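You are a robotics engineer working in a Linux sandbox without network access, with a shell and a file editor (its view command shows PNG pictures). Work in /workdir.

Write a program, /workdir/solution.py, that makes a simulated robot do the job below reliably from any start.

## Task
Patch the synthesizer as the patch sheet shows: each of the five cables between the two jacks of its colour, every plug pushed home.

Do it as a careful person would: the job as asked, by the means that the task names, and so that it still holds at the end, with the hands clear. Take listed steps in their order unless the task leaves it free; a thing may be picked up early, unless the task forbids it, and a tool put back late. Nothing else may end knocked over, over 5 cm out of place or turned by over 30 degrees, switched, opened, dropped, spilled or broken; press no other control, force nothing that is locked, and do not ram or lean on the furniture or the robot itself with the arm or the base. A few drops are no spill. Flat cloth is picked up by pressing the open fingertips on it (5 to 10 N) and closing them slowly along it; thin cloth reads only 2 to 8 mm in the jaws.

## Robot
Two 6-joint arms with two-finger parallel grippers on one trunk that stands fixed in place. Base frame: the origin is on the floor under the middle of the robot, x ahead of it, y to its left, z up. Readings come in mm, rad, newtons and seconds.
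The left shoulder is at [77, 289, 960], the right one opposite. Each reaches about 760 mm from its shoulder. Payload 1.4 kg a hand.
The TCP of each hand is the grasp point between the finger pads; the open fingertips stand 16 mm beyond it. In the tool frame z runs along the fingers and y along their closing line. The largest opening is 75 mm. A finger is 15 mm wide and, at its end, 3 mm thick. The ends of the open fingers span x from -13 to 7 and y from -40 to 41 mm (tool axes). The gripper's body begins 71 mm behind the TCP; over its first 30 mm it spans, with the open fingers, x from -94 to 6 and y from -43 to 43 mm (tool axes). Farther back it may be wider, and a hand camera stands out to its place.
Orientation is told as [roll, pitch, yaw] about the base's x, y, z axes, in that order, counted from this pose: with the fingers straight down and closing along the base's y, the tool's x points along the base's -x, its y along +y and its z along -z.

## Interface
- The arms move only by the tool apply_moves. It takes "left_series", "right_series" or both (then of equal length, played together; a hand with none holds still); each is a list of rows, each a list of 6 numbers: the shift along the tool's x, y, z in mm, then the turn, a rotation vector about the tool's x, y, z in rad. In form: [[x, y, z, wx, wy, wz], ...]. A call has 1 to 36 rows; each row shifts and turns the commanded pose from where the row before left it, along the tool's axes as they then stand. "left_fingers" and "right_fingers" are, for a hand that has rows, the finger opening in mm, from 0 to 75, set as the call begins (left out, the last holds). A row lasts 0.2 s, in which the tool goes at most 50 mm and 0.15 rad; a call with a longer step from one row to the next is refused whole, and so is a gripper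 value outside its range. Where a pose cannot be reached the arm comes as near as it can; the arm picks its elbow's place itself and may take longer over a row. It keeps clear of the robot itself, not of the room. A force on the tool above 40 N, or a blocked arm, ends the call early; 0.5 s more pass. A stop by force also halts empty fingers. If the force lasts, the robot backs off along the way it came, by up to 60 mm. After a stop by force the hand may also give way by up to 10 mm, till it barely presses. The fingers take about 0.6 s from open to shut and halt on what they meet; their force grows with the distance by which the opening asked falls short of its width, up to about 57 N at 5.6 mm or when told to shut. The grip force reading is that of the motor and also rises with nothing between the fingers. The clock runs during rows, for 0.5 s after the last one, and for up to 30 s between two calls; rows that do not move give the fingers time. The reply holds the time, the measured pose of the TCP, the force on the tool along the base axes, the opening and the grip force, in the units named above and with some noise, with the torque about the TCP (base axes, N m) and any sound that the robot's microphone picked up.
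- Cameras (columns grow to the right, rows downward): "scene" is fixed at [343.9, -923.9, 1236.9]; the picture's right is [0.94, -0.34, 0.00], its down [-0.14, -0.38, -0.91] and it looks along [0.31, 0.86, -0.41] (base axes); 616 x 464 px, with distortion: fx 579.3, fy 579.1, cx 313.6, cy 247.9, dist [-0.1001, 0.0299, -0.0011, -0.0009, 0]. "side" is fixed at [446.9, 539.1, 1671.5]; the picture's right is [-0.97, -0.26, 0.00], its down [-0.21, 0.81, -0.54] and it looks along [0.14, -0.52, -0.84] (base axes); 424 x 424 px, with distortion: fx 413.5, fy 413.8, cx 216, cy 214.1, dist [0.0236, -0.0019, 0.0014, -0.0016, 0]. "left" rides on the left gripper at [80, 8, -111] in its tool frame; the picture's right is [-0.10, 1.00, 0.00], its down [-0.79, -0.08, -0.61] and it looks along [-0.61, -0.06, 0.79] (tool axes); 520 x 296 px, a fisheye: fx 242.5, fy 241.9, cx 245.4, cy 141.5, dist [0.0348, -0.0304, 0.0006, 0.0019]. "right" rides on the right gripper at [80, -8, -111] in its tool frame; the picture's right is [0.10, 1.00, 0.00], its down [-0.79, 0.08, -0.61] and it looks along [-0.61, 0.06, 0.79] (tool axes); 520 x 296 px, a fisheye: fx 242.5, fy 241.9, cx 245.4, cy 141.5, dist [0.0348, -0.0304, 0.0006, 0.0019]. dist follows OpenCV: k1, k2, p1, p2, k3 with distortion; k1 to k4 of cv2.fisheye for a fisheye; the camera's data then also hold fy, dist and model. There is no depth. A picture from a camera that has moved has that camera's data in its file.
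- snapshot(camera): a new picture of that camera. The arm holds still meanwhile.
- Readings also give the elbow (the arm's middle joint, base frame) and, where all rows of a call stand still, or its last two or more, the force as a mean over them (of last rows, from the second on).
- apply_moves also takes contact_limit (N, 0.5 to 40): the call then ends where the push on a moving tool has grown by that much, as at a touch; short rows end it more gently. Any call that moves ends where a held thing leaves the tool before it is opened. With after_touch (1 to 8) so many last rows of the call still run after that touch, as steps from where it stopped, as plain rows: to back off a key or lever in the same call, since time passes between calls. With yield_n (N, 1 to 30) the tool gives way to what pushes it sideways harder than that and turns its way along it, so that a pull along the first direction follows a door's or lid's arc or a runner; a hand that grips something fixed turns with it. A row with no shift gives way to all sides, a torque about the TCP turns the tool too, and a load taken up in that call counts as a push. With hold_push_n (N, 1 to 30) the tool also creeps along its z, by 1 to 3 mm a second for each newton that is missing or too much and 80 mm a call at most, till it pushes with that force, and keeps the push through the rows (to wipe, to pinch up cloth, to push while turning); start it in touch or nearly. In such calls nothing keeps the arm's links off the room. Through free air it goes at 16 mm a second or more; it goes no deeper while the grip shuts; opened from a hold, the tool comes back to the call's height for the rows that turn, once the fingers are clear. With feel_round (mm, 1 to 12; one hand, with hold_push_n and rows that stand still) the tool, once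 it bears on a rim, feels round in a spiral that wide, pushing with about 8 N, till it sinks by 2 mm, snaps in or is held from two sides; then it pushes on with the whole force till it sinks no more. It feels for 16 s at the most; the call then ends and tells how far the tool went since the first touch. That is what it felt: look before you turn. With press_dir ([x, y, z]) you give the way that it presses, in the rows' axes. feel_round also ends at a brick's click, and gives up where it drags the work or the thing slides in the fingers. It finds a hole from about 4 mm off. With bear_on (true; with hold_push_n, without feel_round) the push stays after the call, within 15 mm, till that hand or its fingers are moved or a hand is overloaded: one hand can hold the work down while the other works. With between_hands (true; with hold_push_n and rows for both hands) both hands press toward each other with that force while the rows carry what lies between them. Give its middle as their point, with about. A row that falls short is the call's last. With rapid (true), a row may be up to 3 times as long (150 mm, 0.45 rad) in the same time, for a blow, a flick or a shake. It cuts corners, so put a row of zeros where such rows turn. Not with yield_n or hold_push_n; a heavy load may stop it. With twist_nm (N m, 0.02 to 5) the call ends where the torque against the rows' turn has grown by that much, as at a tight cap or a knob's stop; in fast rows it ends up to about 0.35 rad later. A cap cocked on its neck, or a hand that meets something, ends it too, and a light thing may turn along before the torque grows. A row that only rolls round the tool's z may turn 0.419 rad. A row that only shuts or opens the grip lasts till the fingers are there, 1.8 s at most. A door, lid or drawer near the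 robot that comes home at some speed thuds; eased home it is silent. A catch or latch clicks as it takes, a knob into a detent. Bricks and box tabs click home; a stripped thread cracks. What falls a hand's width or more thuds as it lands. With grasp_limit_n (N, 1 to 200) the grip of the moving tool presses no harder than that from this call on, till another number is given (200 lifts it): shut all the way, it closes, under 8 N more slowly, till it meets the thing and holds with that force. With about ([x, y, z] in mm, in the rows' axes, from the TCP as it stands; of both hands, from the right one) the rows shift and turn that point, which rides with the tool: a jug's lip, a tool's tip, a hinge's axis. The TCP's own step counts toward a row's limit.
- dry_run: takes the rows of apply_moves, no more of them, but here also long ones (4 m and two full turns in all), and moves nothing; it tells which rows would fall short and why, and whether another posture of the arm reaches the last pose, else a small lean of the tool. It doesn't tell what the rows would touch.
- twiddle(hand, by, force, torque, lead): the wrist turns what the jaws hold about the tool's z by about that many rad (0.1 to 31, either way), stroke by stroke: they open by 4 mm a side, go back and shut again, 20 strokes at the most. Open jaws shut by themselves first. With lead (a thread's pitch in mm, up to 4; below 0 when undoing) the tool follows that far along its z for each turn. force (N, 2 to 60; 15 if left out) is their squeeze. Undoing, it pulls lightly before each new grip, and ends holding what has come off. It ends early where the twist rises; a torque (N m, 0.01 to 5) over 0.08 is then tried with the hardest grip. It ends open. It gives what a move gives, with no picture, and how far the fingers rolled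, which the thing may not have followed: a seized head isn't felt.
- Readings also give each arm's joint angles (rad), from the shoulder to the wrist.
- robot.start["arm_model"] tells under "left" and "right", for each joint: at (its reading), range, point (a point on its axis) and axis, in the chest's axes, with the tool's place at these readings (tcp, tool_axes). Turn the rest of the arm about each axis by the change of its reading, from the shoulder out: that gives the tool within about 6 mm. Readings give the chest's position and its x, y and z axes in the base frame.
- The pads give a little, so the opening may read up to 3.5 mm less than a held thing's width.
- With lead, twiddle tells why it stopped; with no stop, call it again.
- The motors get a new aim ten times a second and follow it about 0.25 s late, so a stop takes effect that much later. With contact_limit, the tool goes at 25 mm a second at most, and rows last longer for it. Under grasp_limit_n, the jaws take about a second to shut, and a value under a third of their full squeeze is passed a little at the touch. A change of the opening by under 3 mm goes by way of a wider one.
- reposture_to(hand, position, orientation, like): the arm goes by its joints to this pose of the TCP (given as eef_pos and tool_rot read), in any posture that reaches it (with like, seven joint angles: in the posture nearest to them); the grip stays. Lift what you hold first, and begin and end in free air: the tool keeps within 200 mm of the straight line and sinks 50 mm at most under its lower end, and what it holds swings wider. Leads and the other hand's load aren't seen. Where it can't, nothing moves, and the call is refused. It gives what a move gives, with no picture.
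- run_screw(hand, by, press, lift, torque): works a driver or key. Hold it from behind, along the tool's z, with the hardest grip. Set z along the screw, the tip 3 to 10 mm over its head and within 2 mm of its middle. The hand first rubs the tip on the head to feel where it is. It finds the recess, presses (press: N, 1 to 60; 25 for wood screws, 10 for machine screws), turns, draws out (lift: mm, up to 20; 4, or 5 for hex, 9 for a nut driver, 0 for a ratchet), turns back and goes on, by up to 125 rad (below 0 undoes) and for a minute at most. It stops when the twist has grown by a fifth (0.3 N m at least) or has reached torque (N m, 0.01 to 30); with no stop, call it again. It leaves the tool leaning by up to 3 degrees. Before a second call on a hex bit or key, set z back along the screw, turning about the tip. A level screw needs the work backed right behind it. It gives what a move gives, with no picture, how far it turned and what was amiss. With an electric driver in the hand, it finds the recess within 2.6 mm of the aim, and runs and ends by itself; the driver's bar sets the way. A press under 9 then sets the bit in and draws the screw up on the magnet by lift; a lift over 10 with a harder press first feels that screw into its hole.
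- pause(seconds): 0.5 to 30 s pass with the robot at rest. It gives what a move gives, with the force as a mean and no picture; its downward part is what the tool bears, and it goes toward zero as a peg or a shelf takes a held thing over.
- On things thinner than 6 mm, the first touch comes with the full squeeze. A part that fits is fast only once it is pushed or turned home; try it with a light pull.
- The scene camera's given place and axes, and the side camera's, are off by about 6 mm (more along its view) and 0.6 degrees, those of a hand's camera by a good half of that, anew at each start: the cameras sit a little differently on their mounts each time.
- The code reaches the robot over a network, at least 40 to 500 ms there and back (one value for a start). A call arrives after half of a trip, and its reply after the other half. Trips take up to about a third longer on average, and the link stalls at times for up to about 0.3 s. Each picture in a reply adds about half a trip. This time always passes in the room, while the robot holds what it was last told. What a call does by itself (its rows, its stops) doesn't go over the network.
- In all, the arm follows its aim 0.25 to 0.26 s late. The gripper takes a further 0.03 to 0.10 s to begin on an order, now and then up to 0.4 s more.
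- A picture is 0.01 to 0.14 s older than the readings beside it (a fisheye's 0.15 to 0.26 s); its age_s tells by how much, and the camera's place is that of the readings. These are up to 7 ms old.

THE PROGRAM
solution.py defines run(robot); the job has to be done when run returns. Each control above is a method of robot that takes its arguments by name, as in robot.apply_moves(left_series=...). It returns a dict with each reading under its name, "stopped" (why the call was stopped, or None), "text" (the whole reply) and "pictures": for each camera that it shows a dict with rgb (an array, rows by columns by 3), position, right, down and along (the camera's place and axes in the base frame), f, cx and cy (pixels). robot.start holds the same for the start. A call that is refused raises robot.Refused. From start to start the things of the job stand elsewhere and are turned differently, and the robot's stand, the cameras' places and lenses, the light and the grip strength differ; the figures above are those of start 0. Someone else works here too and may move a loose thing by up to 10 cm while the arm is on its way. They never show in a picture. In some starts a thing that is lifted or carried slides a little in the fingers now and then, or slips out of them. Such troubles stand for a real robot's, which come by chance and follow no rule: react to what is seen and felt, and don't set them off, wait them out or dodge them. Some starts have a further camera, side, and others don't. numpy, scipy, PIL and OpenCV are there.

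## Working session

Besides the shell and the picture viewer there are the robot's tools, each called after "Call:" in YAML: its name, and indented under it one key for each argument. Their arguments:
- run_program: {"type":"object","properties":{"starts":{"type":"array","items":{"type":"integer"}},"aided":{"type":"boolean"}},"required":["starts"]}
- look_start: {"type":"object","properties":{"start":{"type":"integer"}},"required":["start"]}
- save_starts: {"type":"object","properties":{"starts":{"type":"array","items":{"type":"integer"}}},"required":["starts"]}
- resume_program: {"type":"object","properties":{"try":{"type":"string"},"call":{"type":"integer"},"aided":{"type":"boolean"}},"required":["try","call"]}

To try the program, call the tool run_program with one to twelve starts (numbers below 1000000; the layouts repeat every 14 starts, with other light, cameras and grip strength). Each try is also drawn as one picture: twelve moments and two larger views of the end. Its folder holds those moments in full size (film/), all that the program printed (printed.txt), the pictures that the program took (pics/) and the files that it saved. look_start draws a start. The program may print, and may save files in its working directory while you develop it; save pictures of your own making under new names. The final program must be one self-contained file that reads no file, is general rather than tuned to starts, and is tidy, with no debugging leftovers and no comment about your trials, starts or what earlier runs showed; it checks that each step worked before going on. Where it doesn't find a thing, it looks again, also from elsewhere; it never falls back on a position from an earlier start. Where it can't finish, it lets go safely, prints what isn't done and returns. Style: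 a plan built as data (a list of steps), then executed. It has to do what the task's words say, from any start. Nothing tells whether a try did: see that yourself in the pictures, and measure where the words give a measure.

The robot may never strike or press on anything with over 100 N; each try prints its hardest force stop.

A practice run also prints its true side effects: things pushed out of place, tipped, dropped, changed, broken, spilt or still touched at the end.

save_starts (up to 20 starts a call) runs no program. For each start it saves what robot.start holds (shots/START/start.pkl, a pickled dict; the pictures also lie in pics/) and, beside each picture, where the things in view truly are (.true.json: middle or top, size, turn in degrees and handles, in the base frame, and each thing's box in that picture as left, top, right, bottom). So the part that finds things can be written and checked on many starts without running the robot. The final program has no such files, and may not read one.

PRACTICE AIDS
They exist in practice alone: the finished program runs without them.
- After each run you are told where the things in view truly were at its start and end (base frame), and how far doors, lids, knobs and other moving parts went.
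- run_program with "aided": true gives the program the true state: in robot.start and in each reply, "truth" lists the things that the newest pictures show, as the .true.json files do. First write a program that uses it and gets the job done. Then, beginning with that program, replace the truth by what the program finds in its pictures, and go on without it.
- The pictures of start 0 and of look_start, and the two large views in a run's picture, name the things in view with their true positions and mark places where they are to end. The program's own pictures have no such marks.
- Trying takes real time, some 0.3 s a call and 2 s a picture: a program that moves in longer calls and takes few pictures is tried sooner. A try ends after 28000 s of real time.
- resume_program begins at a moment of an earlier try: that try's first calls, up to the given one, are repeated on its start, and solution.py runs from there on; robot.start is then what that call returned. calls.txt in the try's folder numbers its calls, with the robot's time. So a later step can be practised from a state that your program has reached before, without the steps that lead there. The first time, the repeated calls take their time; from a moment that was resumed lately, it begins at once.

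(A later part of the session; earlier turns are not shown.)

```bash
cd /workdir; cat src/e_sight.py src/e_upright.py
```

```text
# ---------------------------------------------------------------- seeing plugs

# The coloured parts of a plug along its axis: from, to, radius.
SECTIONS = ((PIN, PIN + BODY, PLUG_RADIUS), (PIN + BODY, PLUG_LENGTH, 3.1), (PLUG_LENGTH, PLUG_LENGTH + 7, CABLE_RADIUS))
# Where plugs are looked for (panel frame).
REACH = np.array([[-300., -600., -200.], [300., 600., 400.]])


class Plug:
    """The middle of a plug's body and the direction from there to its cable."""

    def __init__(self, middle, back):
        self.middle, self.back = np.array(middle, float), unit(back)
        self.tip = self.at(0)

    def at(self, distance):
        return self.middle + (distance - MIDDLE) * self.back

    def lowest(self):
        rim = PLUG_RADIUS * np.hypot(*self.back[:2])
        return min(self.tip[2] - PIN_RADIUS / 2, self.at(PIN)[2] - rim, self.at(PIN + BODY)[2] - rim)


def outside_plug(eye, rays, middles, backs, sections=SECTIONS):
    """By how much each ray misses each of these plugs (plugs by rays); below 0 where it hits."""
    tips = middles - MIDDLE * backs - eye
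    cos = backs @ rays.T
    sin = np.sqrt(np.maximum(1 - cos * cos, 1e-6))
    across = abs(np.cross(backs, tips) @ rays.T) / sin
    along = (cos * (tips @ rays.T) - (backs * tips).sum(1)[:, None]) / sin
    misses = []
    for start, end, radius in sections:
        bulge = abs(cos) * np.sqrt(np.maximum(radius ** 2 - across ** 2, 0))
        misses.append(np.maximum(across - radius, np.maximum(start * sin - along, along - end * sin) - bulge))
    return np.min(misses, 0)


def behind_case(panel, eye, points):
    """Whether the synthesizer stands between the eye and each point."""
    return box_crossed(CASE + [[-1, -1, 0], [1, 1, -4]], panel.inv() @ eye, panel.inv() @ points)


class Window:
    """The pixels of a picture round a place, with how much each one tells about a plug of one colour."""

    def __init__(self, view, colour, panel, place, radius=42.):
        self.eye, self.doubt = view.pose.p, view.doubt
        distance = norm(place - self.eye)
        self.pixel = distance / view.f[0]
        centre, half = view.project(place), radius / self.pixel * 1.2
        stride = max(1, int(.9 / self.pixel))
        u, v = np.meshgrid(*[np.arange(max(0, int(c - half)), min(n, int(c + half)), stride)
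                             for c, n in zip(centre, view.size)])
        u, v = u.ravel(), v.ravel()
        self.rays = view.rays(np.stack([u, v], -1))
        self.value = view.colour(colour)[v, u]
        others = cv2.dilate((view.cable_pixels() > (view.colour(colour) > .2)).astype(np.uint8), np.ones((3, 3)))
        hidden = (view.clear[v, u] == 0) | (others[v, u] > 0) | behind_case(panel, self.eye, self.eye + distance * self.rays)
        self.weight = np.where(hidden, self.value > .5, 1.) * (self.rays @ unit(place - self.eye) > distance / np.hypot(distance, radius))
        self.shift = np.zeros(3)

    def cover(self, middles, backs, softness, pixels=np.s_[:]):
        miss = outside_plug(self.eye + self.shift, self.rays[pixels], middles, backs)
        return 1 / (1 + np.exp(np.clip(miss / max(softness, .4 * self.pixel), -30, 30)))

    def near(self, plug, reach):
        miss = outside_plug(self.eye + self.shift, self.rays, plug.middle[None], plug.back[None])[0]
        return np.flatnonzero((miss < reach) & (self.weight > 0))

    def agreement(self, plug):
        """The share of the plug's body that is in sight, how much of that has the colour, and how much round it."""
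        arguments = (self.eye + self.shift, self.rays, plug.middle[None], plug.back[None])
        body, whole = outside_plug(*arguments, SECTIONS[:1])[0], outside_plug(*arguments)[0]
        inner = (body < -self.pixel / 2) & (self.weight > 0)
        rim = (whole > 1.2 * self.pixel) & (body < 3 + 1.2 * self.pixel) & (self.weight > 0)
        stem = (whole < -self.pixel / 4) & (body > 2) & (self.weight > 0)
        in_sight = inner.sum() / max((body < -self.pixel / 2).sum(), 1)
        return np.array([in_sight] + [(self.value[part].sum() + 2 * usual) / (part.sum() + 2)
                                      for part, usual in ((inner, .5), (rim, .2), (stem, .7))])


def fit_plug(windows, plug, prior, softness=(2., 2., 1.2, 1.2, .6, .6, 0, 0, 0, 0)):
    """Move a plug till its outline matches all windows. prior(plug) gives further misfits, in sigmas."""
    steps, count = np.vstack([np.zeros(6), np.diag([.05] * 3 + [.003] * 3)]), len(windows)
    for window in windows:
        window.shift = np.zeros(3)
    for soft in softness:
        variants = [Plug(plug.middle + s[:3], plug.back + s[3:]) for s in steps]
        middles, backs = np.array([p.middle for p in variants]), np.array([p.back for p in variants])
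        info, pull = np.diag([.01] * 3 + [4.] * 3 + [0.] * 3 * count), np.zeros(6 + 3 * count)

        def add(misfits, columns, signs):
            J = ((misfits[1:] - misfits[0]) / steps[1:].sum(1)[:, None])[signs[0]] * signs[1][:, None]
            info[np.ix_(columns, columns)] += J @ J.T
            pull[columns] -= J @ misfits[0]

        add(np.array([prior(p) for p in variants]), np.arange(6), (np.arange(6), np.ones(6)))
        for i, window in enumerate(windows):
            pixels, own = window.near(plug, 4 * max(soft, window.pixel)), 6 + 3 * i + np.arange(3)
            add(window.cover(middles, backs, soft, pixels) - window.value[pixels], np.r_[:6, own],
                (np.r_[:6, :3], np.r_[np.ones(6), -np.ones(3)]))
            info[own, own] += window.doubt ** -2
            pull[own] -= window.shift / window.doubt ** 2
        step = np.linalg.solve(info, pull)
        step /= max(1, norm(step[:3]) / 4, norm(step[3:6]) / .25)
        plug = Plug(plug.middle + step[:3], plug.back + step[3:6])
        for i, window in enumerate(windows):
            window.shift = window.shift + step[6 + 3 * i:9 + 3 * i]
    plug.spread = np.linalg.inv(info)[:3, :3]
    return plug


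def plug_evidence(windows, plug):
    """How well the windows bear a plug out: about 1 for each that shows it, below 0 for each that denies it."""
    total = 0.
    for window in windows:
        in_sight, inner, rim, stem = window.agreement(plug)
        strain = max(norm(window.shift) / window.doubt - 2, 0)
        total += min(1.5 * in_sight, 1) * max(1 - 3 * (1 - inner) - 1.5 * rim - .8 * (1 - stem) - .3 * strain, -1)
    return total


def sphere_directions(count):
    z = np.linspace(-1, 1, count)
    turn = 2.39996 * np.arange(count)
    return np.stack([np.sqrt(1 - z * z) * np.cos(turn), np.sqrt(1 - z * z) * np.sin(turn), z], -1)


class Sight(Bench):
    """Finds plugs and cables in pictures."""

    def ground(self, point):
        local = self.panel.inv() @ point
        over_case = np.all((local[:2] > CASE[0, :2]) & (local[:2] < CASE[1, :2]))
        return self.panel.p[2] if over_case else self.mat

    def in_sight(self, view, points):
        return (view.sample(view.clear, view.project(points)) > 0) & ~behind_case(self.panel, view.pose.p, points)

    def resting(self, plug):
        """A plug most likely touches the ground, and most likely lies flat."""
        height, slope = (plug.lowest() - self.ground(plug.middle)) / 1.2, plug.back[2] / .06
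        return np.array([height / (1 + (height / 2) ** 2) ** .4, slope / (1 + (slope / 1.5) ** 2) ** .45])

    def thick_places(self, views, colour, top):
        """Places at which the pictures show this colour as thick as a plug's body."""
        widths = [cv2.distanceTransform((v.colour(colour) > .45).astype(np.uint8), cv2.DIST_L2, 5) for v in views]
        widest = [cv2.dilate(w, np.ones((5, 5))) for w in widths]
        heights, found = self.mat + np.r_[PLUG_RADIUS, -60:top:3], []
        for view, width in zip(views, widths):
            ridge = cv2.GaussianBlur(width, (0, 0), 1.5)
            for pixel in np.argwhere((ridge == cv2.dilate(ridge, np.ones((7, 7)))) & (width > 1.3))[:, ::-1]:
                points = view.on_level(np.tile(pixel, (len(heights), 1)), heights)
                local = self.panel.inv() @ points
                score = .4 * (heights == heights[0]) - .002 * abs(heights - self.mat)
                for other, wide in zip(views, widest):
                    pixel_size = norm(points - other.pose.p) / other.f[0]
                    radius = (other.sample(wide, other.project(points)) - .5) * pixel_size
                    match = np.maximum(1 - (abs(radius - 5.8) / (1.8 + pixel_size)) ** 2, -1)
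                    score += np.where(self.in_sight(other, points) | (other is view), match, np.maximum(match, 0))
                score[(box_distance(local, CASE) < 0) | (box_distance(local, REACH) > 0)
                      | ((local[:, 0] > CASE[0, 0]) & (heights < self.mat - 8))] = -9
                found.append((score.max(), points[score.argmax()]))
        places = []
        for score, point in sorted(found, key=lambda f: -f[0]):
            if score > .6 and all(norm(point - p) > 12 for p in places):
                places.append(point)
        return places

    def plug_at(self, views, colour, place):
        """The plug that fits the pictures best about this place, with the evidence for it."""
        windows = [w for w in (Window(view, colour, self.panel, place) for view in views) if w.weight.any()]
        backs = np.vstack([sphere_directions(140)[42:], [heading(a) for a in rad(np.arange(0, 360, 15))]])
        misfit = np.zeros(len(backs))
        for window in windows:
            pixels = np.flatnonzero(window.weight)[::3]
            cover = window.cover(np.tile(place, (len(backs), 1)), backs, 1.5, pixels)
            misfit += ((cover - window.value[pixels]) ** 2).sum(1) * window.pixel ** 2
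        best, back = (-9, None), backs[misfit.argmin()]
        for start in (back, back * [-1, -1, 1], -back)[:2 + (back[2] > .3)]:
            plug = fit_plug(windows, Plug(place, start), self.resting)
            best = max(best, (plug_evidence(windows, plug), plug), key=lambda b: b[0])
        return best

    def loose_plugs(self, views, colour, top=130.):
        """The plugs of this colour that the pictures show outside the jacks, the surest first."""
        taken = [self.panel @ (jack_place(jack) + [0, 0, BODY / 2]) for jack in self.seated]
        found = []
        for place in self.thick_places(views, colour, top)[:6]:
            if all(norm(place - p) > 14 for p in taken + [plug.middle for _, plug in found]):
                evidence, plug = self.plug_at(views, colour, place)
                log(f"    {colour} at {self.panel.inv() @ plug.middle} heading {np.degrees(azimuth(plug.back)):.0f} rise {np.degrees(np.arcsin(plug.back[2])):.0f} evidence {evidence:.2f}")  # DEV
                if evidence > .5:
                    found.append((evidence, plug))
        plugs = []
        for evidence, plug in sorted(found, key=lambda f: -f[0]):
            plug.evidence = evidence
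            if all(norm(plug.middle - p) > 11 for p in taken + [other.middle for other in plugs]):
                plugs.append(plug)
        return plugs[:2 - list(self.seated.values()).count(colour)]

    def cable_on_mat(self, views, colour, least):
        """Points along a cable where at least so many pictures show it on the mat, and its direction at each."""
        grid = self.panel @ plane_grid(*MAT.T, 1.5, CABLE_RADIUS - PANEL_HEIGHT)
        shown, denied = np.zeros(grid.shape[:2]), np.zeros(grid.shape[:2])
        for view in views:
            seen = self.in_sight(view, grid) & (norm(grid - view.pose.p) < 450)
            value = view.sample(view.colour(colour), view.project(grid)) * seen
            shown += cv2.dilate(value, np.ones((3, 3))) > .35
            denied += cv2.erode(seen.astype(np.uint8), np.ones((7, 7))) * (cv2.dilate(value, np.ones((7, 7))) < .2)
        cloud, points, tangents = grid[(shown >= least) & (shown > 2 * denied)], [], []
        for point in cloud[::3]:
            if all(norm(point - other) > 8 for other in points[-60:]):
                near = cloud[norm(cloud - point) < 9]
                if len(near) > 10:
                    spreads, axes = np.linalg.eigh(np.cov(near.T))
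                    if spreads[2] > 2 * spreads[1]:
                        points.append(point + axes[:, 1] * ((near.mean(0) - point) @ axes[:, 1]))
                        tangents.append(axes[:, 2])
        return np.reshape(points, (-1, 3)), np.reshape(tangents, (-1, 3))


# ---------------------------------------------------------------- measuring an upright plug

class Outline:
    """A picture's part round an upright plug, redrawn to scale with the plug's axis along its columns."""

    RES, HALF = 0.25, 40.
    GRIP_RADIUS, SHAFT_RADIUS = 5.2, 1.5

    def __init__(self, view, colour, frame, expected):
        """The plug's expected pose, and all later ones, are given in this frame."""
        self.view, self.eye, centre = view, frame.inv() @ view.pose.p, expected @ [0, 0, PIN + 4]
        self.distance, self.along = norm(centre - self.eye), unit(centre - self.eye)
        self.across = unit(np.cross(self.along, expected.R[:, 2]))
        self.up = np.cross(self.across, self.along)
        steps = np.arange(-self.HALF, self.HALF, self.RES)
        points = frame @ (centre + steps[None, :, None] * self.across + steps[:, None, None] * self.up)
        u, v = np.moveaxis(view.project(points).astype(np.float32), -1, 0)
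        rgb = cv2.remap(view.rgb.astype(np.float32), u, v, cv2.INTER_CUBIC, borderMode=cv2.BORDER_REPLICATE)
        rgb = cv2.GaussianBlur(2 * rgb - rgb.mean(-1, keepdims=True), (0, 0), .55 * self.distance / view.f[0] / self.RES)
        slopes = [norm(np.gradient(rgb, self.RES, axis=axis)) for axis in (1, 0)]
        self.maps = np.dstack([cv2.remap(view.colour(colour), u, v, cv2.INTER_LINEAR)]
                              + [slope / (slope + 25) for slope in slopes]).astype(np.float32)

    def flat(self, points):
        way = points - self.eye
        return np.stack([way @ self.across, way @ self.up], -1) * (self.distance / (way @ self.along))[:, None]

    def terms(self, tips, backs):
        """For each of these plugs, how well the picture shows its colour, its sides, its lower edge and its pin."""
        base = self.flat(tips + PIN * backs)
        up = self.flat(tips + (PIN + 1) * backs) - base
        across = unit(up) @ [[0, -1], [1, 0]]
        bulge = abs(self.along @ backs.mean(0)) / np.sqrt(1 - (self.along @ backs.mean(0)) ** 2)

        def read(r, s):
            r, s = np.broadcast_arrays(r, s)
            places = base[:, None] + r.reshape(-1, 1) * across[:, None] + s.reshape(-1, 1) * up[:, None]
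            places = ((places + self.HALF) / self.RES).astype(np.float32)
            return np.moveaxis(cv2.remap(self.maps, places[..., 0], places[..., 1], cv2.INTER_LINEAR), -1, 0)

        radius, sides, heights = self.GRIP_RADIUS, np.array([[-1], [1]]), np.arange(1.5, 22, 2.)
        bounded = np.maximum(read(sides * (radius - 2.2), heights)[0] - read(sides * (radius + 2.2), heights)[0], 0)
        flanks = 2 * (read(sides * radius, heights)[1] * np.minimum(1.5 * bounded, 1)).mean(1)
        r = np.linspace(-4, 4, 7)
        rim = -bulge * np.sqrt(radius ** 2 - r ** 2)
        bounded = np.maximum(read(r, rim + 2.2)[0] - read(r, rim - 2.2)[0], 0)
        bottom = (read(r, rim)[2] * np.minimum(1.5 * bounded, 1)).mean(1)
        shaft = np.linspace(1 - PIN, rim.min() - 1.5, 7)
        pin = read(sides * self.SHAFT_RADIUS, shaft)[1].reshape(len(tips), 2, -1)
        colour = read(np.linspace(-3, 3, 4)[:, None], np.arange(1, 8, 2.))[0].mean(1) - read(r, rim - 3.5)[0].mean(1) / 2
        return np.array([colour, flanks, bottom, np.sqrt(pin[:, 0] * pin[:, 1]).mean(1)])

    def score(self, tips, backs):
        return np.array([.6, 1., .7, .7]) @ self.terms(tips, backs)


def fit_upright(outlines, pose, pivot, spread):
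    """The plug's pose that fits the outlines best, and for each whether it shows the plug there.

    The plug is shifted along and turned about the axes of its expected pose by about spread, round a
    point that lies pivot up its axis.
    """
    rng = np.random.default_rng(0)

    def plugs(z):
        shift, tilt = z[:, :3] * spread[:3], z[:, 3:] * spread[3:]
        backs = unit(np.c_[tilt, np.ones(len(z))])
        return pose @ (shift + pivot * (UP - backs)), backs @ pose.R.T

    z = 1.2 * rng.normal(size=(6000, 5))
    for kept in (200, 100, 60, 40, 30, 20, 20, 20):
        value = sum(outline.score(*plugs(z)) for outline in outlines) - .025 * (z * z).sum(1)
        best = z[np.argsort(-value)[:kept]]
        z = np.vstack([best, np.repeat(best, 1000 // kept, 0) + rng.multivariate_normal(
            np.zeros(5), .5 * np.cov(best.T), 1000 // kept * kept)])
    tip, back = plugs(best.mean(0)[None])
    across = unit(np.cross(back[0], pose.R[:, 0]))
    found = Pose(tip[0], np.array([np.cross(across, back[0]), across, back[0]]).T)
    terms = [outline.terms(tip, back)[:, 0] for outline in outlines]
    log("   terms", *np.round(100 * np.array(terms)))  # DEV
    return found, [colour > .2 and flanks + bottom > .3 for colour, flanks, bottom, _ in terms]
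```

```bash
cd /workdir; cat src/f_plan.py src/z_run.py
```

```text
# ---------------------------------------------------------------- grasps
# A plug's pose has its origin at the pin's tip and its z axis toward the cable. In a grasp its y axis is the
# closing line, and lean is the angle from the pin to the fingers (above 0 with the camera on the pin's side).

FINGERS_FROM = 24.  # from the pin's tip to where the fingers begin
STEEP = rad(60)
SEATING_LEANS = range(45, 81, 5)
NARROW, WIDE = 20., 28.
HANGING_LEG = 210.  # how far the plugs hang below the middle of their cable

Seat = namedtuple("Seat", "cost turn mouth")


def plug_pose(tip, back, roll=0.):
    """With no roll, the y axis is level and the x axis points down."""
    across = unit(np.cross(UP, back)) if abs(back[2]) < .999 else np.array([0., 1., 0.])
    across = rot(np.asarray(back) * roll) @ across
    return Pose(tip, np.array([np.cross(across, back), across, back]).T)


@functools.lru_cache(maxsize=1000)
def in_hand(lean, bite=PLUG_RADIUS):
    """A plug's pose in the tool frame when the fingertips reach past its axis by bite."""
    axes, side = rot([0, np.pi + lean, 0]), np.sign(lean)
    corners = finger_corners(1, 0)[0] @ axes
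    return Pose(axes @ [side * ((side * corners[:, 0]).max() - bite), 0, corners[:, 2].min() - FINGERS_FROM], axes)


def fingertips(opening):
    return np.concatenate([finger_corners(side, opening)[0] for side in (-1, 1)])


def tips_at(point, axes):
    """The tool's pose with these axes that has the lowest part of the shut fingertips at this point."""
    tips = fingertips(0) @ axes.T
    return Pose(point - tips[tips[:, 2] < tips[:, 2].min() + .5].mean(0), axes)


class Touch:
    """A pose of a hand with its fingertips on the ground, or height above it."""

    def __init__(self, bench, arm, tool, opening, cost=0., height=0., away=UP):
        self.bench, self.arm, self.tool, self.opening = bench, arm, tool, opening
        self.cost, self.height, self.away = cost, height, away

    def hover(self, height=40.):
        """A pose to come from and to go back to, pitched as little as the wrist allows; or None."""
        outward = heading(azimuth(self.tool.p - SHOULDER[self.arm.hand]))
        for pitch, way in itertools.product(rad([0, 6, 12, 18]), (-self.tool.R[:, 2], self.away, UP)):
            pose = Pose(self.tool.p + height * way, rot(pitch * np.cross(outward, UP)) @ self.tool.R)
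            if (way[2] > .3 and self.bench.can_take(self.arm, pose, self.opening)
                    and min(self.bench.clearance(self.arm, pose, self.opening)) > 3):
                return pose
        return None


class Grasp(Touch):
    """A way for an arm to take a plug where it lies; the closing jaws turn the plug by skew."""

    def __init__(self, bench, arm, plug, lean, roll=0., skew=0.):
        self.plug, self.lean, self.roll, self.skew, self.direct = plug, lean, roll, skew, False
        self.point, back = plug.at(FINGERS_FROM + 5), rot([0, 0, skew]) @ plug.back
        pose = plug_pose(self.point - (FINGERS_FROM + 5) * back, back, roll + np.pi * (lean < 0))
        height = ((pose @ in_hand(lean).inv() @ fingertips(2 * PLUG_RADIUS))[:, 2] - bench.ground(self.point)).min()
        self.bite = PLUG_RADIUS + min(height, 0) / max(abs(pose.R[2, 0]), .3)
        self.held = in_hand(lean, round(self.bite, 1))
        super().__init__(bench, arm, pose @ self.held.inv(), WIDE, 0., height, -np.sign(lean) * pose.R[:, 0])

    def again(self, plug):
        """The same grasp for a plug that lies a little differently."""
        grasp = Grasp(self.bench, self.arm, plug, self.lean, self.roll, self.skew)
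        grasp.opening, grasp.direct = self.opening, self.direct
        return grasp


class Planner(Sight):
    """Chooses how to take, lay down and put in plugs."""

    def room_for(self, touch, others=(), spare=3.):
        """The hand's least clearance at this touch; below 0 if the arm cannot take it."""
        arm = touch.arm
        if not self.can_take(arm, touch.tool, touch.opening, spare):
            return -1
        on_case = self.ground(touch.tool @ [0, 0, 16]) > self.mat
        tips, rest = self.clearance(arm, touch.tool.shifted(8 * on_case * UP), touch.opening)
        room = min(3 * tips - 6, rest - 5)
        if room > 0 and len(others) and inside_hand(touch.tool.inv() @ others, touch.opening, PLUG_RADIUS).any():
            room = 0
        return room if room < 0 or touch.hover() else -1

    # -- seating

    def seat_for(self, arm, held, jack, turns=rad(np.arange(-82.5, 83, 7.5)), slants=(0,)):
        """The plug's best pose at the jack's mouth for this hold, with its cost; or None."""
        place, front, seats = self.panel @ jack_place(jack), azimuth(self.panel.R[:, 0]), []
        for slant, turn in itertools.product(slants, turns):
            mouth = Pose(place, rot([0, 0, front + turn]) @ rot([0, slant, 0]))
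            home, high = (mouth.shifted(h * UP) @ held.inv() for h in (HOME, 40))
            if self.can_take(arm, home, NARROW, 10, .1) and self.can_take(arm, high, NARROW, 5, .05):
                tips, rest = self.clearance(arm, home, NARROW)
                if tips > 1 and rest > -2:
                    cost = abs(turn) + .7 * abs(arm.joints(home)[4]) + 8 / min(rest + 6, 25) + 4 / min(tips, 7)
                    seats.append(Seat(cost + 30 * abs(slant), turn, mouth))
        return min(seats, key=lambda seat: seat.cost, default=None)

    def seating_costs(self, jack):
        """What it costs to put a plug into this jack, for each hand and lean (degrees) that can."""
        seats = {(hand, lean): self.seat_for(arm, in_hand(rad(lean)), jack)
                 for hand, arm in self.arms.items() for lean in SEATING_LEANS}
        return {key: seat.cost + 2 * abs(rad(key[1]) - STEEP) for key, seat in seats.items() if seat}

    # -- taking a plug

    def choose_grasp(self, plug, seating, others=()):
        """The best way to take a plug, or None. A direct grasp can go into the jack as it is."""
        flat, options, best = max(1 - 1.5 * abs(plug.back[2]), 0), [], None
        rolls = range(-45, 46, 5) if flat > .5 else range(-180, 180, 15)
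        leans = [*SEATING_LEANS, *range(90, 141, 10), *range(-40, -141, -10)]
        for hand, lean, roll, skew in itertools.product(HANDS, leans, rolls, (0, -12, 12, -24, 24)):
            if norm(plug.middle - SHOULDER[hand]) < 800:
                cost = seating.get((hand, lean), 9 + abs(abs(lean) - 80) / 60) + abs(roll) * flat / 40 + abs(skew) / 15
                options.append((cost, hand, lean, roll, skew))
        for cost, hand, lean, roll, skew in sorted(options):
            if best and cost > best.cost:
                break
            grasp = Grasp(self, self.arms[hand], plug, rad(lean), rad(roll), rad(skew))
            grasp.direct = (hand, lean) in seating and grasp.bite > 3.5
            cost += .7 * (PLUG_RADIUS - grasp.bite) + 7 * ((hand, lean) in seating and not grasp.direct)
            if grasp.bite < .8 or best and cost > best.cost:
                continue
            for grasp.opening, extra in ((WIDE, 0), (NARROW, 1.5)):
                room = self.room_for(grasp, others)
                if room >= 0:
                    grasp.cost = cost + extra + 12 / (min(room, 20) + 3) - .5
                    best = grasp if best is None or grasp.cost < best.cost else best
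                    break
        if best:  # DEV
            log(f"grasp {best.arm.hand} lean {np.degrees(best.lean):.0f} roll {np.degrees(best.roll):.0f} skew {np.degrees(best.skew):.0f} bite {best.bite:.1f} direct {best.direct} cost {best.cost:.1f} room {self.room_for(best, others):.1f} open {best.opening}")  # DEV
        return best

    def stages(self, seating, start, anchor, others):
        """Places to lay a plug that comes from start, with their costs, such that it can be taken in a direct grasp.

        With an anchor, where its other end is seated, the plug should point away from there.
        """
        options = []
        for x, y, turn in itertools.product(range(-55, 130, 20), range(-370, 371, 20), rad(np.arange(-180, 180, 15))):
            plug = Plug(self.panel @ [x, y, PLUG_RADIUS - PANEL_HEIGHT], self.panel.R @ heading(turn))
            from_case = box_distance(np.array([x, y, -20]), CASE)
            cost = norm(plug.middle - start) / 200 + 60 / max(from_case - 20, 1)
            if anchor is None:
                cost += abs(turn) + abs(x + 40) / 40 + abs(y) / 100
            else:
                needed = norm(plug.at(90) - anchor) + 70
                cost += 1.5 * abs(wrap(azimuth(anchor - plug.middle) - azimuth(plug.back)))
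                cost += abs(needed - 250) / 40 + 99 * (needed > 320)
            if cost < 25 and len(others):
                cost += max(70 - cdist(others, [plug.middle, plug.at(120)]).min(), 0) / 10
            options.append((cost, plug))
        for cost, plug in sorted(options, key=lambda option: option[0])[:1200]:
            for (hand, lean), extra in sorted(seating.items(), key=lambda item: item[1]):
                takes = (Grasp(self, self.arms[hand], plug, rad(lean), 0, skew) for skew in (0, -.25, .25))
                if all(self.room_for(take) > 3 for take in takes):
                    yield cost + extra, plug
                    break

    def choose_lay(self, arm, lean, stages):
        """The grasp in which to lay down a plug that is held with this lean; or None."""
        lays = ((cost, Grasp(self, arm, plug, lean)) for cost, plug in stages)
        lays = list(itertools.islice(((cost, lay) for cost, lay in lays if self.room_for(lay) > 3), 12))
        best = min(lays, key=lambda option: option[0], default=(0, None))
        if best[1]:  # DEV
            log(f"stage cost {best[0]:.1f} at {self.panel.inv() @ best[1].plug.middle} heading {np.degrees(azimuth(best[1].plug.back @ self.panel.R)):.0f}")  # DEV
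        return best[1]

    # -- taking a cable

    def pinch_at(self, arm, point, tangent, margin):
        """The best way to close the fingertips on a cable on the mat, with this margin of reach and room; or None."""
        point, best = np.r_[point[:2], self.mat], None
        for turn in rad(np.arange(-60, 61, 7.5)):
            yaw = azimuth(point - SHOULDER[arm.hand]) + turn
            skew = np.arcsin(abs(np.cross(heading(yaw), tangent)[2]))
            for tilt in rad(np.arange(12, 57, 4)) if skew < rad(42) else ():
                touch = Touch(self, arm, tips_at(point, tool_axes(yaw, tilt)), WIDE)
                room = self.room_for(touch, spare=margin)
                if room >= margin - 3:
                    touch.cost = 2 * skew + tilt + 12 / (min(room, 20) + 3)
                    best = touch if best is None or touch.cost < best.cost else best
                    break
        return best

    def choose_pinch(self, points, tangents, off_middle):
        """The best way to take a cable near its middle, or None."""
        pinches = []
        for i, arm in itertools.product(np.flatnonzero(off_middle < 22), self.arms.values()):
            pinch = self.pinch_at(arm, points[i], tangents[i], 6)
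            if pinch:
                pinch.cost += off_middle[i] / 10
                pinches.append(pinch)
        best = min(pinches, key=lambda pinch: pinch.cost, default=None)
        if best:  # DEV
            log(f"pinch {best.arm.hand} at {self.panel.inv() @ best.tool @ [6, 0, 16]} tilt {np.degrees(np.arccos(-best.tool.R[2, 2])):.0f} yaw {np.degrees(azimuth(best.tool.R[:, 2])):.0f} cost {best.cost:.1f} room {self.room_for(best):.0f}")  # DEV
        return best

    def choose_drag(self, points, off_middle):
        """Touches along which a fingertip draws the middle of a cable to where it is easy to pinch; or None."""
        options = []
        for i, arm, turn, length in itertools.product(np.flatnonzero(off_middle < 30), self.arms.values(),
                                                      rad(np.arange(-75, 76, 15)), (45, 70, 95)):
            way = heading(azimuth(SHOULDER[arm.hand] - points[i]) + turn)
            start = np.r_[(points[i] - 13 * way)[:2], self.mat]
            if norm(points - start).min() > 10 and norm(start - SHOULDER[arm.hand]) < 752:
                cost = off_middle[i] / 10 + length / 50 + norm(start - SHOULDER[arm.hand]) / 15
                options.append((cost, arm, start, way, length))
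        for _, arm, start, way, length in sorted(options, key=lambda option: option[0])[:150]:
            end = start + (length + 13) * way
            pinch = self.pinch_at(arm, end, way, 15)
            outward = azimuth(start - SHOULDER[arm.hand])
            hooks = [Touch(self, arm, tips_at(start, tool_axes(outward + turn, tilt) @ rot([0, 0, roll])), 0, abs(roll) + tilt)
                     for turn, tilt, roll in itertools.product(rad([0, -15, 15]), rad(range(30, 66, 5)), rad(range(-80, 81, 20)))]
            hooks = (hook for hook in sorted(hooks, key=lambda hook: hook.cost) if self.room_for(hook, spare=6) > 4)
            for hook in itertools.islice(hooks, 6) if pinch else ():
                turn = rotvec(pinch.tool.R @ hook.tool.R.T)
                path = [Touch(self, arm, tips_at(start + share * (end - start), rot(share * turn) @ hook.tool.R), 0)
                        for share in np.linspace(0, 1, 16)]
                if all(self.room_for(touch) > 1 for touch in path):
                    log(f"drag {arm.hand} from {self.panel.inv() @ start} to {self.panel.inv() @ end} cost {hook.cost:.1f} tilt {np.degrees(np.arccos(-hook.tool.R[2, 2])):.0f}")  # DEV
                    return path
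        return None

    def choose_lane(self, pinch, stages):
        """Poses along which a cable that hangs from this pinch is laid out, plugs first; or None."""
        arm, tilt, lanes = pinch.arm, np.arccos(-pinch.tool.R[2, 2]), []
        for cost, plug in itertools.islice(stages, 60):
            first = np.r_[plug.at(-12)[:2], self.mat]
            for turn, more in itertools.product(rad([90, -90, 75, -75, 60, -60, 45, -45]), (0, .2, .4)):
                axes = rot(more * np.cross(plug.back, UP)) @ tool_axes(azimuth(plug.back) + turn, tilt)
                path = [tips_at(first + ahead * plug.back + (HANGING_LEG - ahead) * UP, axes) for ahead in range(-30, 180, 20)]
                path.append(path[-1].shifted(25 * plug.back - 8 * UP))
                if (all(self.can_take(arm, pose, WIDE) and min(self.clearance(arm, pose, WIDE)) > 12 for pose in path)
                        and Touch(self, arm, path[-1], WIDE).hover()):
                    lanes.append((cost + 4 * abs(np.cos(turn)) + 2 * more, plug, path))
                    break
        best = min(lanes, key=lambda lane: lane[0], default=None)
        if best:  # DEV
            log(f"lane cost {best[0]:.1f} at {self.panel.inv() @ best[1].middle} heading {np.degrees(azimuth(best[1].back @ self.panel.R)):.0f} yaw {np.degrees(azimuth(best[2][0].R[:, 2])):.0f}")  # DEV
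        return best and best[1:]


# ---------------------------------------------------------------- the plan

Step = namedtuple("Step", "text action arguments")


def prepare(bench):
    """Find the synthesizer, calibrate both arms on it, read the sheet and see where the cables lie."""
    bench.find_panel()
    for arm in bench.arms.values():
        bench.calibrate(arm)
    bench.settle_frames()
    views = bench.survey()
    for view in [bench.picture(name) for name in bench.fixed] + views:
        patch = read_drawing(view)
        if patch:
            return patch
    raise Trouble("the patch sheet cannot be read")


def make_plan(bench, patch):
    """The cables beside the synthesizer, the inner ones first; one that lies behind it once there is room."""
    def place(colour):
        return np.mean([bench.panel.inv() @ plug.middle for plug in bench.lying[colour]] or [np.zeros(3)], 0)

    behind = [colour for colour in patch if abs(place(colour)[1]) < CASE[1, 1]]
    middle = bench.panel @ [190, 70, 0]
    side = 1 if norm(middle - SHOULDER["left"]) < norm(middle - SHOULDER["right"]) else -1
    beside = sorted((colour for colour in patch if colour not in behind), key=lambda colour: abs(place(colour)[1]))
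    near = [colour for colour in beside if side * place(colour)[1] > 0]
    plan = []
    for colour in near + behind + [colour for colour in beside if colour not in near]:
        outward = side if colour in near + behind else -side
        for jack in sorted(patch[colour], key=lambda j: -outward * jack_place(j)[1] - 2.5 * PITCH * (j[0] == "OUT")):
            plan.append(Step(f"a {colour} plug into {jack[0]} jack {jack[1] + 1}", bench.plug_in, (colour, jack)))
    return plan


def carry_out(bench, plan, first=0):
    for index, step in list(enumerate(plan))[first:]:
        checkpoint(bench, plan, index)  # DEV
        for _ in range(2):
            log("=========", step.text)  # DEV
            try:
                step.action(*step.arguments)
                break
            except Trouble as trouble:
                log("TROUBLE", trouble)  # DEV
                print(f"{step.text}: {trouble}")
                bench.recover(*step.arguments)


def run(robot):
    bench = Patcher(robot)
    try:
        plan = make_plan(bench, prepare(bench))
        carry_out(bench, plan)
    except Trouble as trouble:
        print(trouble)
    bench.free_hands()
```

```bash
cd /workdir; cat src/g_work.py
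```

```text
# ---------------------------------------------------------------- the work

# Places round the synthesizer to look at for loose plugs (panel frame).
ZONES = np.array([[-30, 280, -45], [-30, -280, -45], [175, -20, -45], [0, 0, 10], [-105, 0, -45],
                  [130, 260, -45], [130, -260, -45]])
HANGING = 370.  # how high a plug is lifted for its whole cable to follow
# How a held plug may differ from what is expected: shifts along its axes, then its axis toward its x and y.
HOLD_SPREAD = np.array([3, 2.5, 5, .15, .03])
# Where the pin is tried, one try after the other (mm from the jack's middle).
PROBES = ((0, 0, 0), (0, 0, 0), (-1.3, 0, 0), (0, 1.3, 0), (0, -1.3, 0), (1.3, 0, 0))


def differs(eyes, spot, views):
    """From 0 to 1, how much a look from these eyes adds to the earlier looks at the spot."""
    angles = [np.arccos(np.clip(unit(eyes - spot) @ unit(view.pose.p - spot), -1, 1)) for view in views]
    return np.min([np.ones(len(eyes))] + [(angle / rad(45)) ** 2 for angle in angles], 0)


class Patcher(Planner):
    """Finds, takes and seats plugs."""

    def __init__(self, robot):
        super().__init__(robot)
        self.lying = {colour: [] for colour in COLOURS}  # where loose plugs were last seen
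        self.pushed = set()  # the jacks whose plugs were found home
        self.held = None  # the held plug's pose in the tool frame

    # -- finding

    def look_at(self, spot, views):
        """Add a picture of a spot on the table to these views, from a new direction."""
        earlier = [view for view in views if self.in_sight(view, spot[None])[0] and norm(view.pose.p - spot) < 380]

        def worth(eyes, jacks):
            steepness = np.minimum(unit(eyes - spot)[:, 2] / .7, 1) ** 2
            return differs(eyes, spot, earlier) * steepness * (1 + np.minimum(jacks, 6) / 8) / np.maximum(norm(eyes - spot), 230)

        view = self.view_from_best(self.arms.values(), spot, worth)
        if view:
            views.append(view)

    def survey(self):
        views = []
        for spot in self.panel @ ZONES[[0, 2, 1]]:
            for _ in range(2):
                self.look_at(spot, views)
        for colour in COLOURS:
            self.lying[colour] = self.loose_plugs(views, colour)
            check_lying(self, colour, self.lying[colour])  # DEV
        return views

    def locate(self, colour):
        """Look for a colour's loose plugs: where they were last seen, then all round. Gives the pictures."""
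        spots, views = list(self.panel @ ZONES), []
        if self.lying[colour]:
            last = np.mean([plug.middle for plug in self.lying[colour]], 0)
            spots = [last] + sorted(spots, key=lambda spot: norm(spot - last))
        for spot in spots:
            for _ in range(2):
                self.look_at(spot, views)
            plugs = self.loose_plugs(views[-6:], colour)
            doubtful = [plug for plug in plugs if plug.evidence < 1.25]
            if doubtful:
                self.look_at(doubtful[0].middle, views)
                plugs = self.loose_plugs(views[-6:], colour)
            plugs = [plug for plug in plugs if plug.evidence > 1.1]
            check_lying(self, colour, plugs)  # DEV
            if plugs:
                self.lying[colour] = plugs
                return views[-6:]
        raise Trouble(f"no loose {colour} plug is in sight")

    def trace(self, colour, views):
        """Points along a loose cable, its direction at each, and about how far each is from its middle."""
        ends = [plug.middle for plug in self.lying[colour]]
        for least in (1, 2):
            points, tangents = self.cable_on_mat(views, colour, least)
            from_ends = cdist(points, ends).min(1)
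            if least == 1 and len(points):
                for _ in range(2):
                    self.look_at(points[from_ends.argmax()], views)
        log("trace", len(points), len(points) and (from_ends.max(), self.panel.inv() @ points[from_ends.argmax()]))  # DEV
        return points, tangents, max(from_ends.max(initial=0), 130) - from_ends

    def in_the_way(self, plug):
        """Points on the other loose plugs."""
        return np.array([other.at(s) for plugs in self.lying.values() for other in plugs
                         if norm(other.middle - plug.middle) > 10 for s in (PIN, MIDDLE, PIN + BODY)])

    def stages_for(self, colour, seating, start):
        """The places to lay a plug of this colour, clear of the other cables, and where its other end is seated."""
        anchor = next((self.panel @ jack_place(jack) for jack in self.seated if self.seated[jack] == colour), None)
        others = np.array([plug.at(s) for other in COLOURS if other != colour
                           for plug in self.lying[other] for s in range(0, 200, 40)])
        return self.stages(seating, start, anchor, others), anchor

    # -- taking and laying down

    def refit(self, grasp, colour):
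        """The grasp, corrected by a look from the hand that hovers over the plug."""
        before = grasp.plug
        view = self.picture(grasp.arm.hand)
        view.doubt = .3

        def prior(plug):
            return np.r_[(plug.middle - before.middle) / [3, 3, 1], (plug.back - before.back) / [.15, .15, .05]]

        windows = [Window(view, colour, self.panel, before.middle)]
        plug = fit_plug(windows, before, prior)
        evidence = plug_evidence(windows, plug)
        log(f"refit by {plug.middle - before.middle} turn {np.degrees(wrap(azimuth(plug.back) - azimuth(before.back))):.0f} evidence {evidence:.2f} {windows[0].agreement(plug)}")  # DEV
        if evidence < 0:
            raise Trouble("the plug is no longer where it was seen")
        refitted = grasp.again(plug)
        fits = evidence > .3 and self.can_take(grasp.arm, refitted.tool, grasp.opening, 0, 0) and refitted.hover()
        return refitted if fits else grasp

    def set_down(self, touch, force):
        """Bring the hand from its hover to a touch. Gives the shift that the command needs there."""
        arm, hover = touch.arm, touch.hover()
        near = touch.tool.nudged(.2 * hover.minus(touch.tool))
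        arm.line(near, step=10, rest=2)
        trim = .7 * (near.p - arm.pose.p) * [1, 1, 0]
        if arm.joints(touch.tool.shifted(trim - 2 * UP), 0, 0) is None:
            trim = np.zeros(3)
        target = touch.tool.shifted(trim)
        if touch.height < 1.5:
            target = arm.pressing(target.shifted(-2 * UP), [0, 0, 16], force)
        arm.line(target, step=4, rest=2)
        log("set down off by", arm.pose.minus(touch.tool) * [1, 1, 1, 57, 57, 57])  # DEV
        return trim

    def take(self, grasp, colour):
        """Pick a plug up."""
        arm = grasp.arm
        self.park(self.other(arm))
        self.travel(arm, grasp.hover(), fingers=grasp.opening)
        grasp = self.refit(grasp, colour)
        self.set_down(grasp, 3)
        arm.grip(0)
        if not 7 < arm.opening < 14:
            opening = arm.opening
            self.let_go(arm, grasp.opening, grasp.hover())
            raise Trouble(f"the plug's body is not in the jaws (they read {opening:.1f} mm)")
        self.holder, self.held = arm, grasp.held
        arm.line(grasp.hover(), step=15, rest=2)
        check_hand(self, arm, colour, grasp.held)  # DEV
        self.check_grip()

    def check_grip(self):
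        if not 7 < self.holder.opening < 14:
            raise Trouble("the plug has slipped")

    def let_go(self, arm, opening, backoff):
        arm.grip(opening)
        self.holder = self.held = None
        arm.line(backoff, step=12)

    def lay(self, colour, seating):
        """Lay the held plug down where it is easy to take; a cable with both ends loose comes along whole."""
        arm, tip, back = self.holder, self.held.p, self.held.R[:, 2]
        stages, anchor = self.stages_for(colour, seating, arm.pose.p)
        lay = self.choose_lay(arm, np.arctan2(-back[0], -back[2]), stages)
        if lay is None:
            raise Trouble("there is no good place to lay the plug down")
        if anchor is None:
            aside = np.cross(UP, lay.plug.back)
            aside *= np.sign(aside @ (lay.point - self.panel.p))
            for pose, height in ((arm.pose, HANGING + self.mat - arm.pose.p[2]), (lay.tool.shifted(55 * aside), HANGING),
                                 (lay.tool.shifted(50 * aside + 120 * lay.plug.back), HANGING / 2)):
                self.travel(arm, self.raised(arm, pose, height, 12), load=tip)
                film(self)  # DEV
        self.travel(arm, lay.hover(), load=tip)
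        self.check_grip()
        self.set_down(lay, 1)
        self.let_go(arm, NARROW, lay.hover())
        self.lying[colour] = [lay.plug]
        film(self)  # DEV

    def lay_by_the_middle(self, pinch, colour, seating):
        """Lift a loose cable by its middle and lay it out where its plugs are easy to take. Tells whether it could."""
        arm = pinch.arm
        lane = self.choose_lane(pinch, self.stages_for(colour, seating, pinch.tool.p)[0])
        if lane is None:
            return False
        plug, path = lane
        self.park(self.other(arm))
        self.travel(arm, pinch.hover(), fingers=pinch.opening)
        self.set_down(pinch, 4)
        arm.grip(0)
        self.holder = arm
        arm.line(pinch.hover(), step=10, rest=2)
        film(self, arm)  # DEV
        if arm.opening < .4:
            raise Trouble("the fingertips missed the cable")
        for pose in (pinch.tool, path[0]):
            self.travel(arm, self.raised(arm, pose, HANGING_LEG + 100 + self.mat - pose.p[2], 0))
            film(self)  # DEV
        self.lying[colour] = [plug]
        arm.line(path[0], step=15, rest=12)
        film(self)  # DEV
        arm.play([pose for a, b in zip(path, path[1:]) for pose in between(a, b, 15)], rest=2)
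        film(self)  # DEV
        self.let_go(arm, WIDE, Touch(self, arm, path[-1], WIDE).hover())
        film(self)  # DEV
        return True

    def drag(self, path):
        """Slide the shut fingertips over the mat, and a cable with them."""
        arm = path[0].arm
        self.park(self.other(arm))
        self.travel(arm, path[0].hover(), fingers=0)
        trim = self.set_down(path[0], 2)
        film(self, arm)  # DEV
        arm.play([arm.pressing(touch.tool.shifted(trim - 2 * UP), [0, 0, 16], 2) for touch in path[1:]], rest=2)
        film(self, arm)  # DEV
        arm.line(path[-1].tool.shifted(25 * UP), step=8)

    def fetch(self, colour, jack):
        """Get a plug of this colour into a hand so that it can go into the jack."""
        for _ in range(6):
            views = self.locate(colour)
            seating, place = self.seating_costs(jack), self.panel @ jack_place(jack)
            grasps = [self.choose_grasp(plug, seating, self.in_the_way(plug)) for plug in self.lying[colour]]
            grasp = min(filter(None, grasps), key=lambda g: g.cost + norm(g.point - place) / 25, default=None)
            if grasp and grasp.direct:
                self.take(grasp, colour)
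                self.lying[colour] = [plug for plug in self.lying[colour] if plug is not grasp.plug] or [grasp.plug]
                return
            if colour not in self.seated.values():
                points, tangents, off_middle = self.trace(colour, views)
                pinch = self.choose_pinch(points, tangents, off_middle)
                if pinch and self.lay_by_the_middle(pinch, colour, seating):
                    continue
                path = None if pinch or grasp and grasp.bite > 4 else self.choose_drag(points, off_middle)
                if path:
                    self.drag(path)
                    continue
            if grasp is None:
                raise Trouble(f"no hand gets at the {colour} plug")
            self.take(grasp, colour)
            self.lay(colour, seating)
        raise Trouble("the plug cannot be brought into a good grasp")

    # -- seating

    def watch(self, arm, spot, views):
        """A picture of a spot just over the panel from this arm, as much from the side as the others allow."""
        def worth(eyes, jacks):
            way = unit(eyes - spot)
            value = differs(eyes * [1, 1, 1], spot, views) * np.minimum(jacks, 8) * (jacks > 4) * norm(way[:, :2]) ** 2
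            if self.holder:
                value *= .3 + abs(way @ self.holder.pose.R[:, 1])
            return value * np.clip((way[:, 2] - .15) / .2, 0, 1) / norm(eyes - spot)

        return self.view_from_best([arm], spot, worth)

    def fit_hold(self, colour, view, outlines, spread):
        """Fit the held plug to a new picture and to earlier outlines. Gives the outlines that show it."""
        self.check_grip()
        if view is None or view.doubt > 1.5:
            return outlines
        tried = outlines + [Outline(view, colour, self.holder.pose, self.held)]
        held, shown = fit_upright(tried, self.held, FINGERS_FROM + 6, spread)
        axis = held.R[:, 2]  # DEV
        log(f"hold {held.p} was {self.held.p} lean {np.degrees(np.arctan2(-axis[0], -axis[2])):.1f} side {np.degrees(axis[1]):.1f} {shown} from {self.panel.inv() @ view.pose.p}")  # DEV
        if not shown[-1]:
            return outlines
        self.held = held
        check_hand(self, self.holder, colour, held, False)  # DEV
        return list(itertools.compress(tried, shown))

    def measure_hold(self, colour):
        """Find how the plug sits in the hand, from two looks of the other. Gives the outlines."""
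        arm, views, outlines = self.holder, [], []
        for _ in range(4):
            view = self.watch(self.other(arm), arm.pose @ self.held @ [0, 0, PIN + 2], views)
            views += [view] if view else []
            outlines = self.fit_hold(colour, view, outlines, HOLD_SPREAD)
            if len(outlines) > 1:
                break
        if not outlines:
            raise Trouble("the plug does not show in the hand")
        return outlines

    def line_up(self, colour, mouth, outlines):
        """Bring the pin just over the jack, as the other hand's camera sees it. Gives the shift that the command needs."""
        arm, trim = self.holder, 0.
        for _ in range(3):
            trim = arm.approach(mouth.shifted(5 * UP) @ self.held.inv(), UP, .6, trim)
            before = self.held
            self.fit_hold(colour, self.look(self.other(arm)), outlines[:-1], HOLD_SPREAD / 2)
            if norm(((arm.pose @ self.held.p) - (arm.pose @ before.p))[:2]) < .6:
                break
        return trim

    def enter(self, colour, mouth, trim):
        """Let the pin down into the jack, lightly. Tells whether it is in."""
        arm = self.holder
        tool = (mouth @ self.held.inv()).shifted(trim)
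        arm.play([arm.pressing(tool.shifted(h * UP), self.held.p, max(-h / 2.5, 0)) for h in (3, 1, -1, -3, -5, -7)], rest=3)
        log("enter tip", arm.pose @ self.held.p - mouth.p, arm.force)  # DEV
        if (arm.pose @ self.held.p - mouth.p)[2] > -1.5:
            return False
        before = self.held
        self.fit_hold(colour, self.look(self.other(arm)), [], np.array([.7, .7, 3, .03, .01]))
        depth, self.held = -(arm.pose @ self.held.p - mouth.p)[2], before
        log("seen depth", depth)  # DEV
        return depth > 2.5

    def push_home(self, mouth):
        """Push straight down, harder and harder, till the plug snaps in."""
        arm, held = self.holder, self.held
        entered = arm.pose @ held.p

        def at(height):
            return Pose([*entered[:2], mouth.p[2] + height], mouth.R) @ held.inv()

        arm.heard = ""
        for force in range(5, 27, 3):
            depth = max((arm.pose @ held.p - mouth.p)[2] - 1.5, HOME - 3)
            arm.line(arm.pressing(at(depth), held.p, force), rest=3)
            log("push", force, "tip", arm.pose @ held.p - mouth.p, arm.force, arm.heard)  # DEV
            if "snap" in arm.heard or (force > 13 and depth > -7):
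                break
        arm.line(at(max((arm.pose @ held.p - mouth.p)[2], HOME)), rest=2)
        return "snap" in arm.heard

    def withdraw(self):
        """Let go of a plug that stands in a jack."""
        arm = self.holder
        self.let_go(arm, NARROW, self.raised(arm, arm.pose @ Pose([0, 0, -22]), 6, NARROW))
        arm.line(self.raised(arm, arm.pose @ Pose([0, 0, -15]), 55, NARROW), step=20)

    def insert(self, colour, jack):
        """Carry the held plug to its jack and push it in. Tells whether it snapped."""
        arm, slants = self.holder, rad([0, -2, 2, -4, 4])
        for probe in PROBES:
            seat = self.seat_for(arm, self.held, jack, slants=slants)
            if seat is None:
                raise Trouble("the plug sits too badly in the hand to reach its jack")
            log("mouth turn", np.degrees(seat.turn), seat.cost)  # DEV
            over = seat.mouth.shifted(16 * UP) @ self.held.inv()
            if norm(over.p - arm.pose.p) > 25 or norm(over.minus(arm.pose)[3:]) > .3:
                self.park(self.other(arm))
                self.travel(arm, over.shifted(24 * UP), load=self.held.p)
            arm.line(over, step=8, rest=3)
            outlines = self.measure_hold(colour)
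            measured = self.seat_for(arm, self.held, jack, seat.turn + rad([0, -7.5, 7.5]), slants)
            if measured is None or norm(measured.mouth.p - seat.mouth.p) > 5:
                continue
            mouth = measured.mouth.shifted(measured.mouth.R @ probe)
            if self.enter(colour, mouth, self.line_up(colour, mouth, outlines)):
                snapped = self.push_home(mouth)
                self.withdraw()
                return snapped
            arm.line(arm.pose.shifted(12 * UP), step=6)
        raise Trouble("the pin does not find the jack")

    def gap_at(self, views, jack, colour):
        """How far the plug in a jack stands from home, and the evidence that there is one."""
        place, fits = self.panel @ jack_place(jack), []

        def prior(plug):
            return np.r_[(plug.tip - place)[:2] / .4, (plug.tip[2] - place[2] - HOME) / 8, plug.back[:2] / .05]

        windows = [Window(view, colour, self.panel, place + 18 * UP) for view in views]
        for gap in (0, 6):
            plug = fit_plug(windows, Plug(place + (HOME + MIDDLE + gap) * UP, UP), prior)
            fits.append((plug_evidence(windows, plug), plug.tip[2] - place[2] - HOME))
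        evidence, gap = max(fits)
        log(f"gap {jack} {gap:.1f} evidence {evidence:.2f} of {len(views)}")  # DEV
        check_seat(self, jack, colour)  # DEV
        return gap, evidence

    def inspect(self, arm, jack, colour, views):
        """How far the plug in a jack stands from home; None if there is none. New pictures are added to views."""
        for _ in range(3):
            if views:
                gap, evidence = self.gap_at(views, jack, colour)
                if evidence > .5:
                    return gap
            view = self.watch(arm, self.panel @ jack_place(jack) + 8 * UP, views)
            views += [view] if view else []
        return None

    def push_again(self, jack, gap):
        """Take hold of a plug that stands in its jack, and push it home. Gives the arm and whether it snapped."""
        colour = self.seated.pop(jack)
        seating = self.seating_costs(jack)
        hand, lean = min(seating, key=seating.get, default=(None, None))
        seat = hand and self.seat_for(self.arms[hand], in_hand(rad(lean)), jack)
        self.seated[jack] = colour
        if seat is None:
            raise Trouble("no hand gets at the plug")
        arm, held = self.arms[hand], in_hand(rad(lean))
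        tool = seat.mouth.shifted((HOME + gap) * UP) @ held.inv()
        self.park(self.other(arm))
        self.travel(arm, self.raised(arm, tool @ Pose([0, 0, -30]), 40, NARROW), fingers=NARROW + 2)
        arm.approach(tool, -tool.R[:, 2], 1.5)
        arm.grip(0)
        self.holder, self.held = arm, held
        snapped = arm.opening > 7 and self.push_home(seat.mouth)
        self.withdraw()
        return arm, snapped

    def plug_in(self, colour, jack):
        """One try at getting a plug of this colour home in this jack."""
        arm, snapped = self.arms["left"], False
        if jack not in self.seated:
            self.fetch(colour, jack)
            arm = self.holder
            snapped = self.insert(colour, jack)
            self.seated[jack] = colour
        for _ in range(3):
            watcher = self.other(arm)
            gap = self.inspect(watcher, jack, colour, [self.look(watcher)])
            if gap is None and not snapped:
                del self.seated[jack]
                raise Trouble("the plug does not stand in its jack")
            if gap is None or gap < (3 if snapped else 1.5):
                self.pushed.add(jack)
                if list(self.seated.values()).count(colour) == 2:
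                    self.lying[colour] = []
                return
            arm, snapped = self.push_again(jack, gap)
        raise Trouble("the plug does not go home")

    def recover(self, colour, jack):
        """After a step has failed: lay down what a hand holds, and take both hands out of the way."""
        arm = self.holder
        if arm and self.held and 7 < arm.opening < 14 and jack not in self.seated:
            with contextlib.suppress(Trouble):
                self.park(self.other(arm))
                self.lay(colour, self.seating_costs(jack))
        if self.holder:
            below = np.r_[arm.pose.p[:2], self.ground(arm.pose.p)]
            self.lying[colour] = self.lying[colour][:1] + [Plug(below, UP)]
        self.free_hands()

    def free_hands(self):
        arm = self.holder
        if arm:
            with contextlib.suppress(Trouble):
                arm.line(arm.pose, rest=1)
                self.let_go(arm, WIDE, self.raised(arm, arm.pose @ Pose([0, 0, -20]), 20, WIDE))
            self.holder = self.held = None
        for arm in 2 * list(self.arms.values()):
            with contextlib.suppress(Trouble):
                self.park(arm)
```

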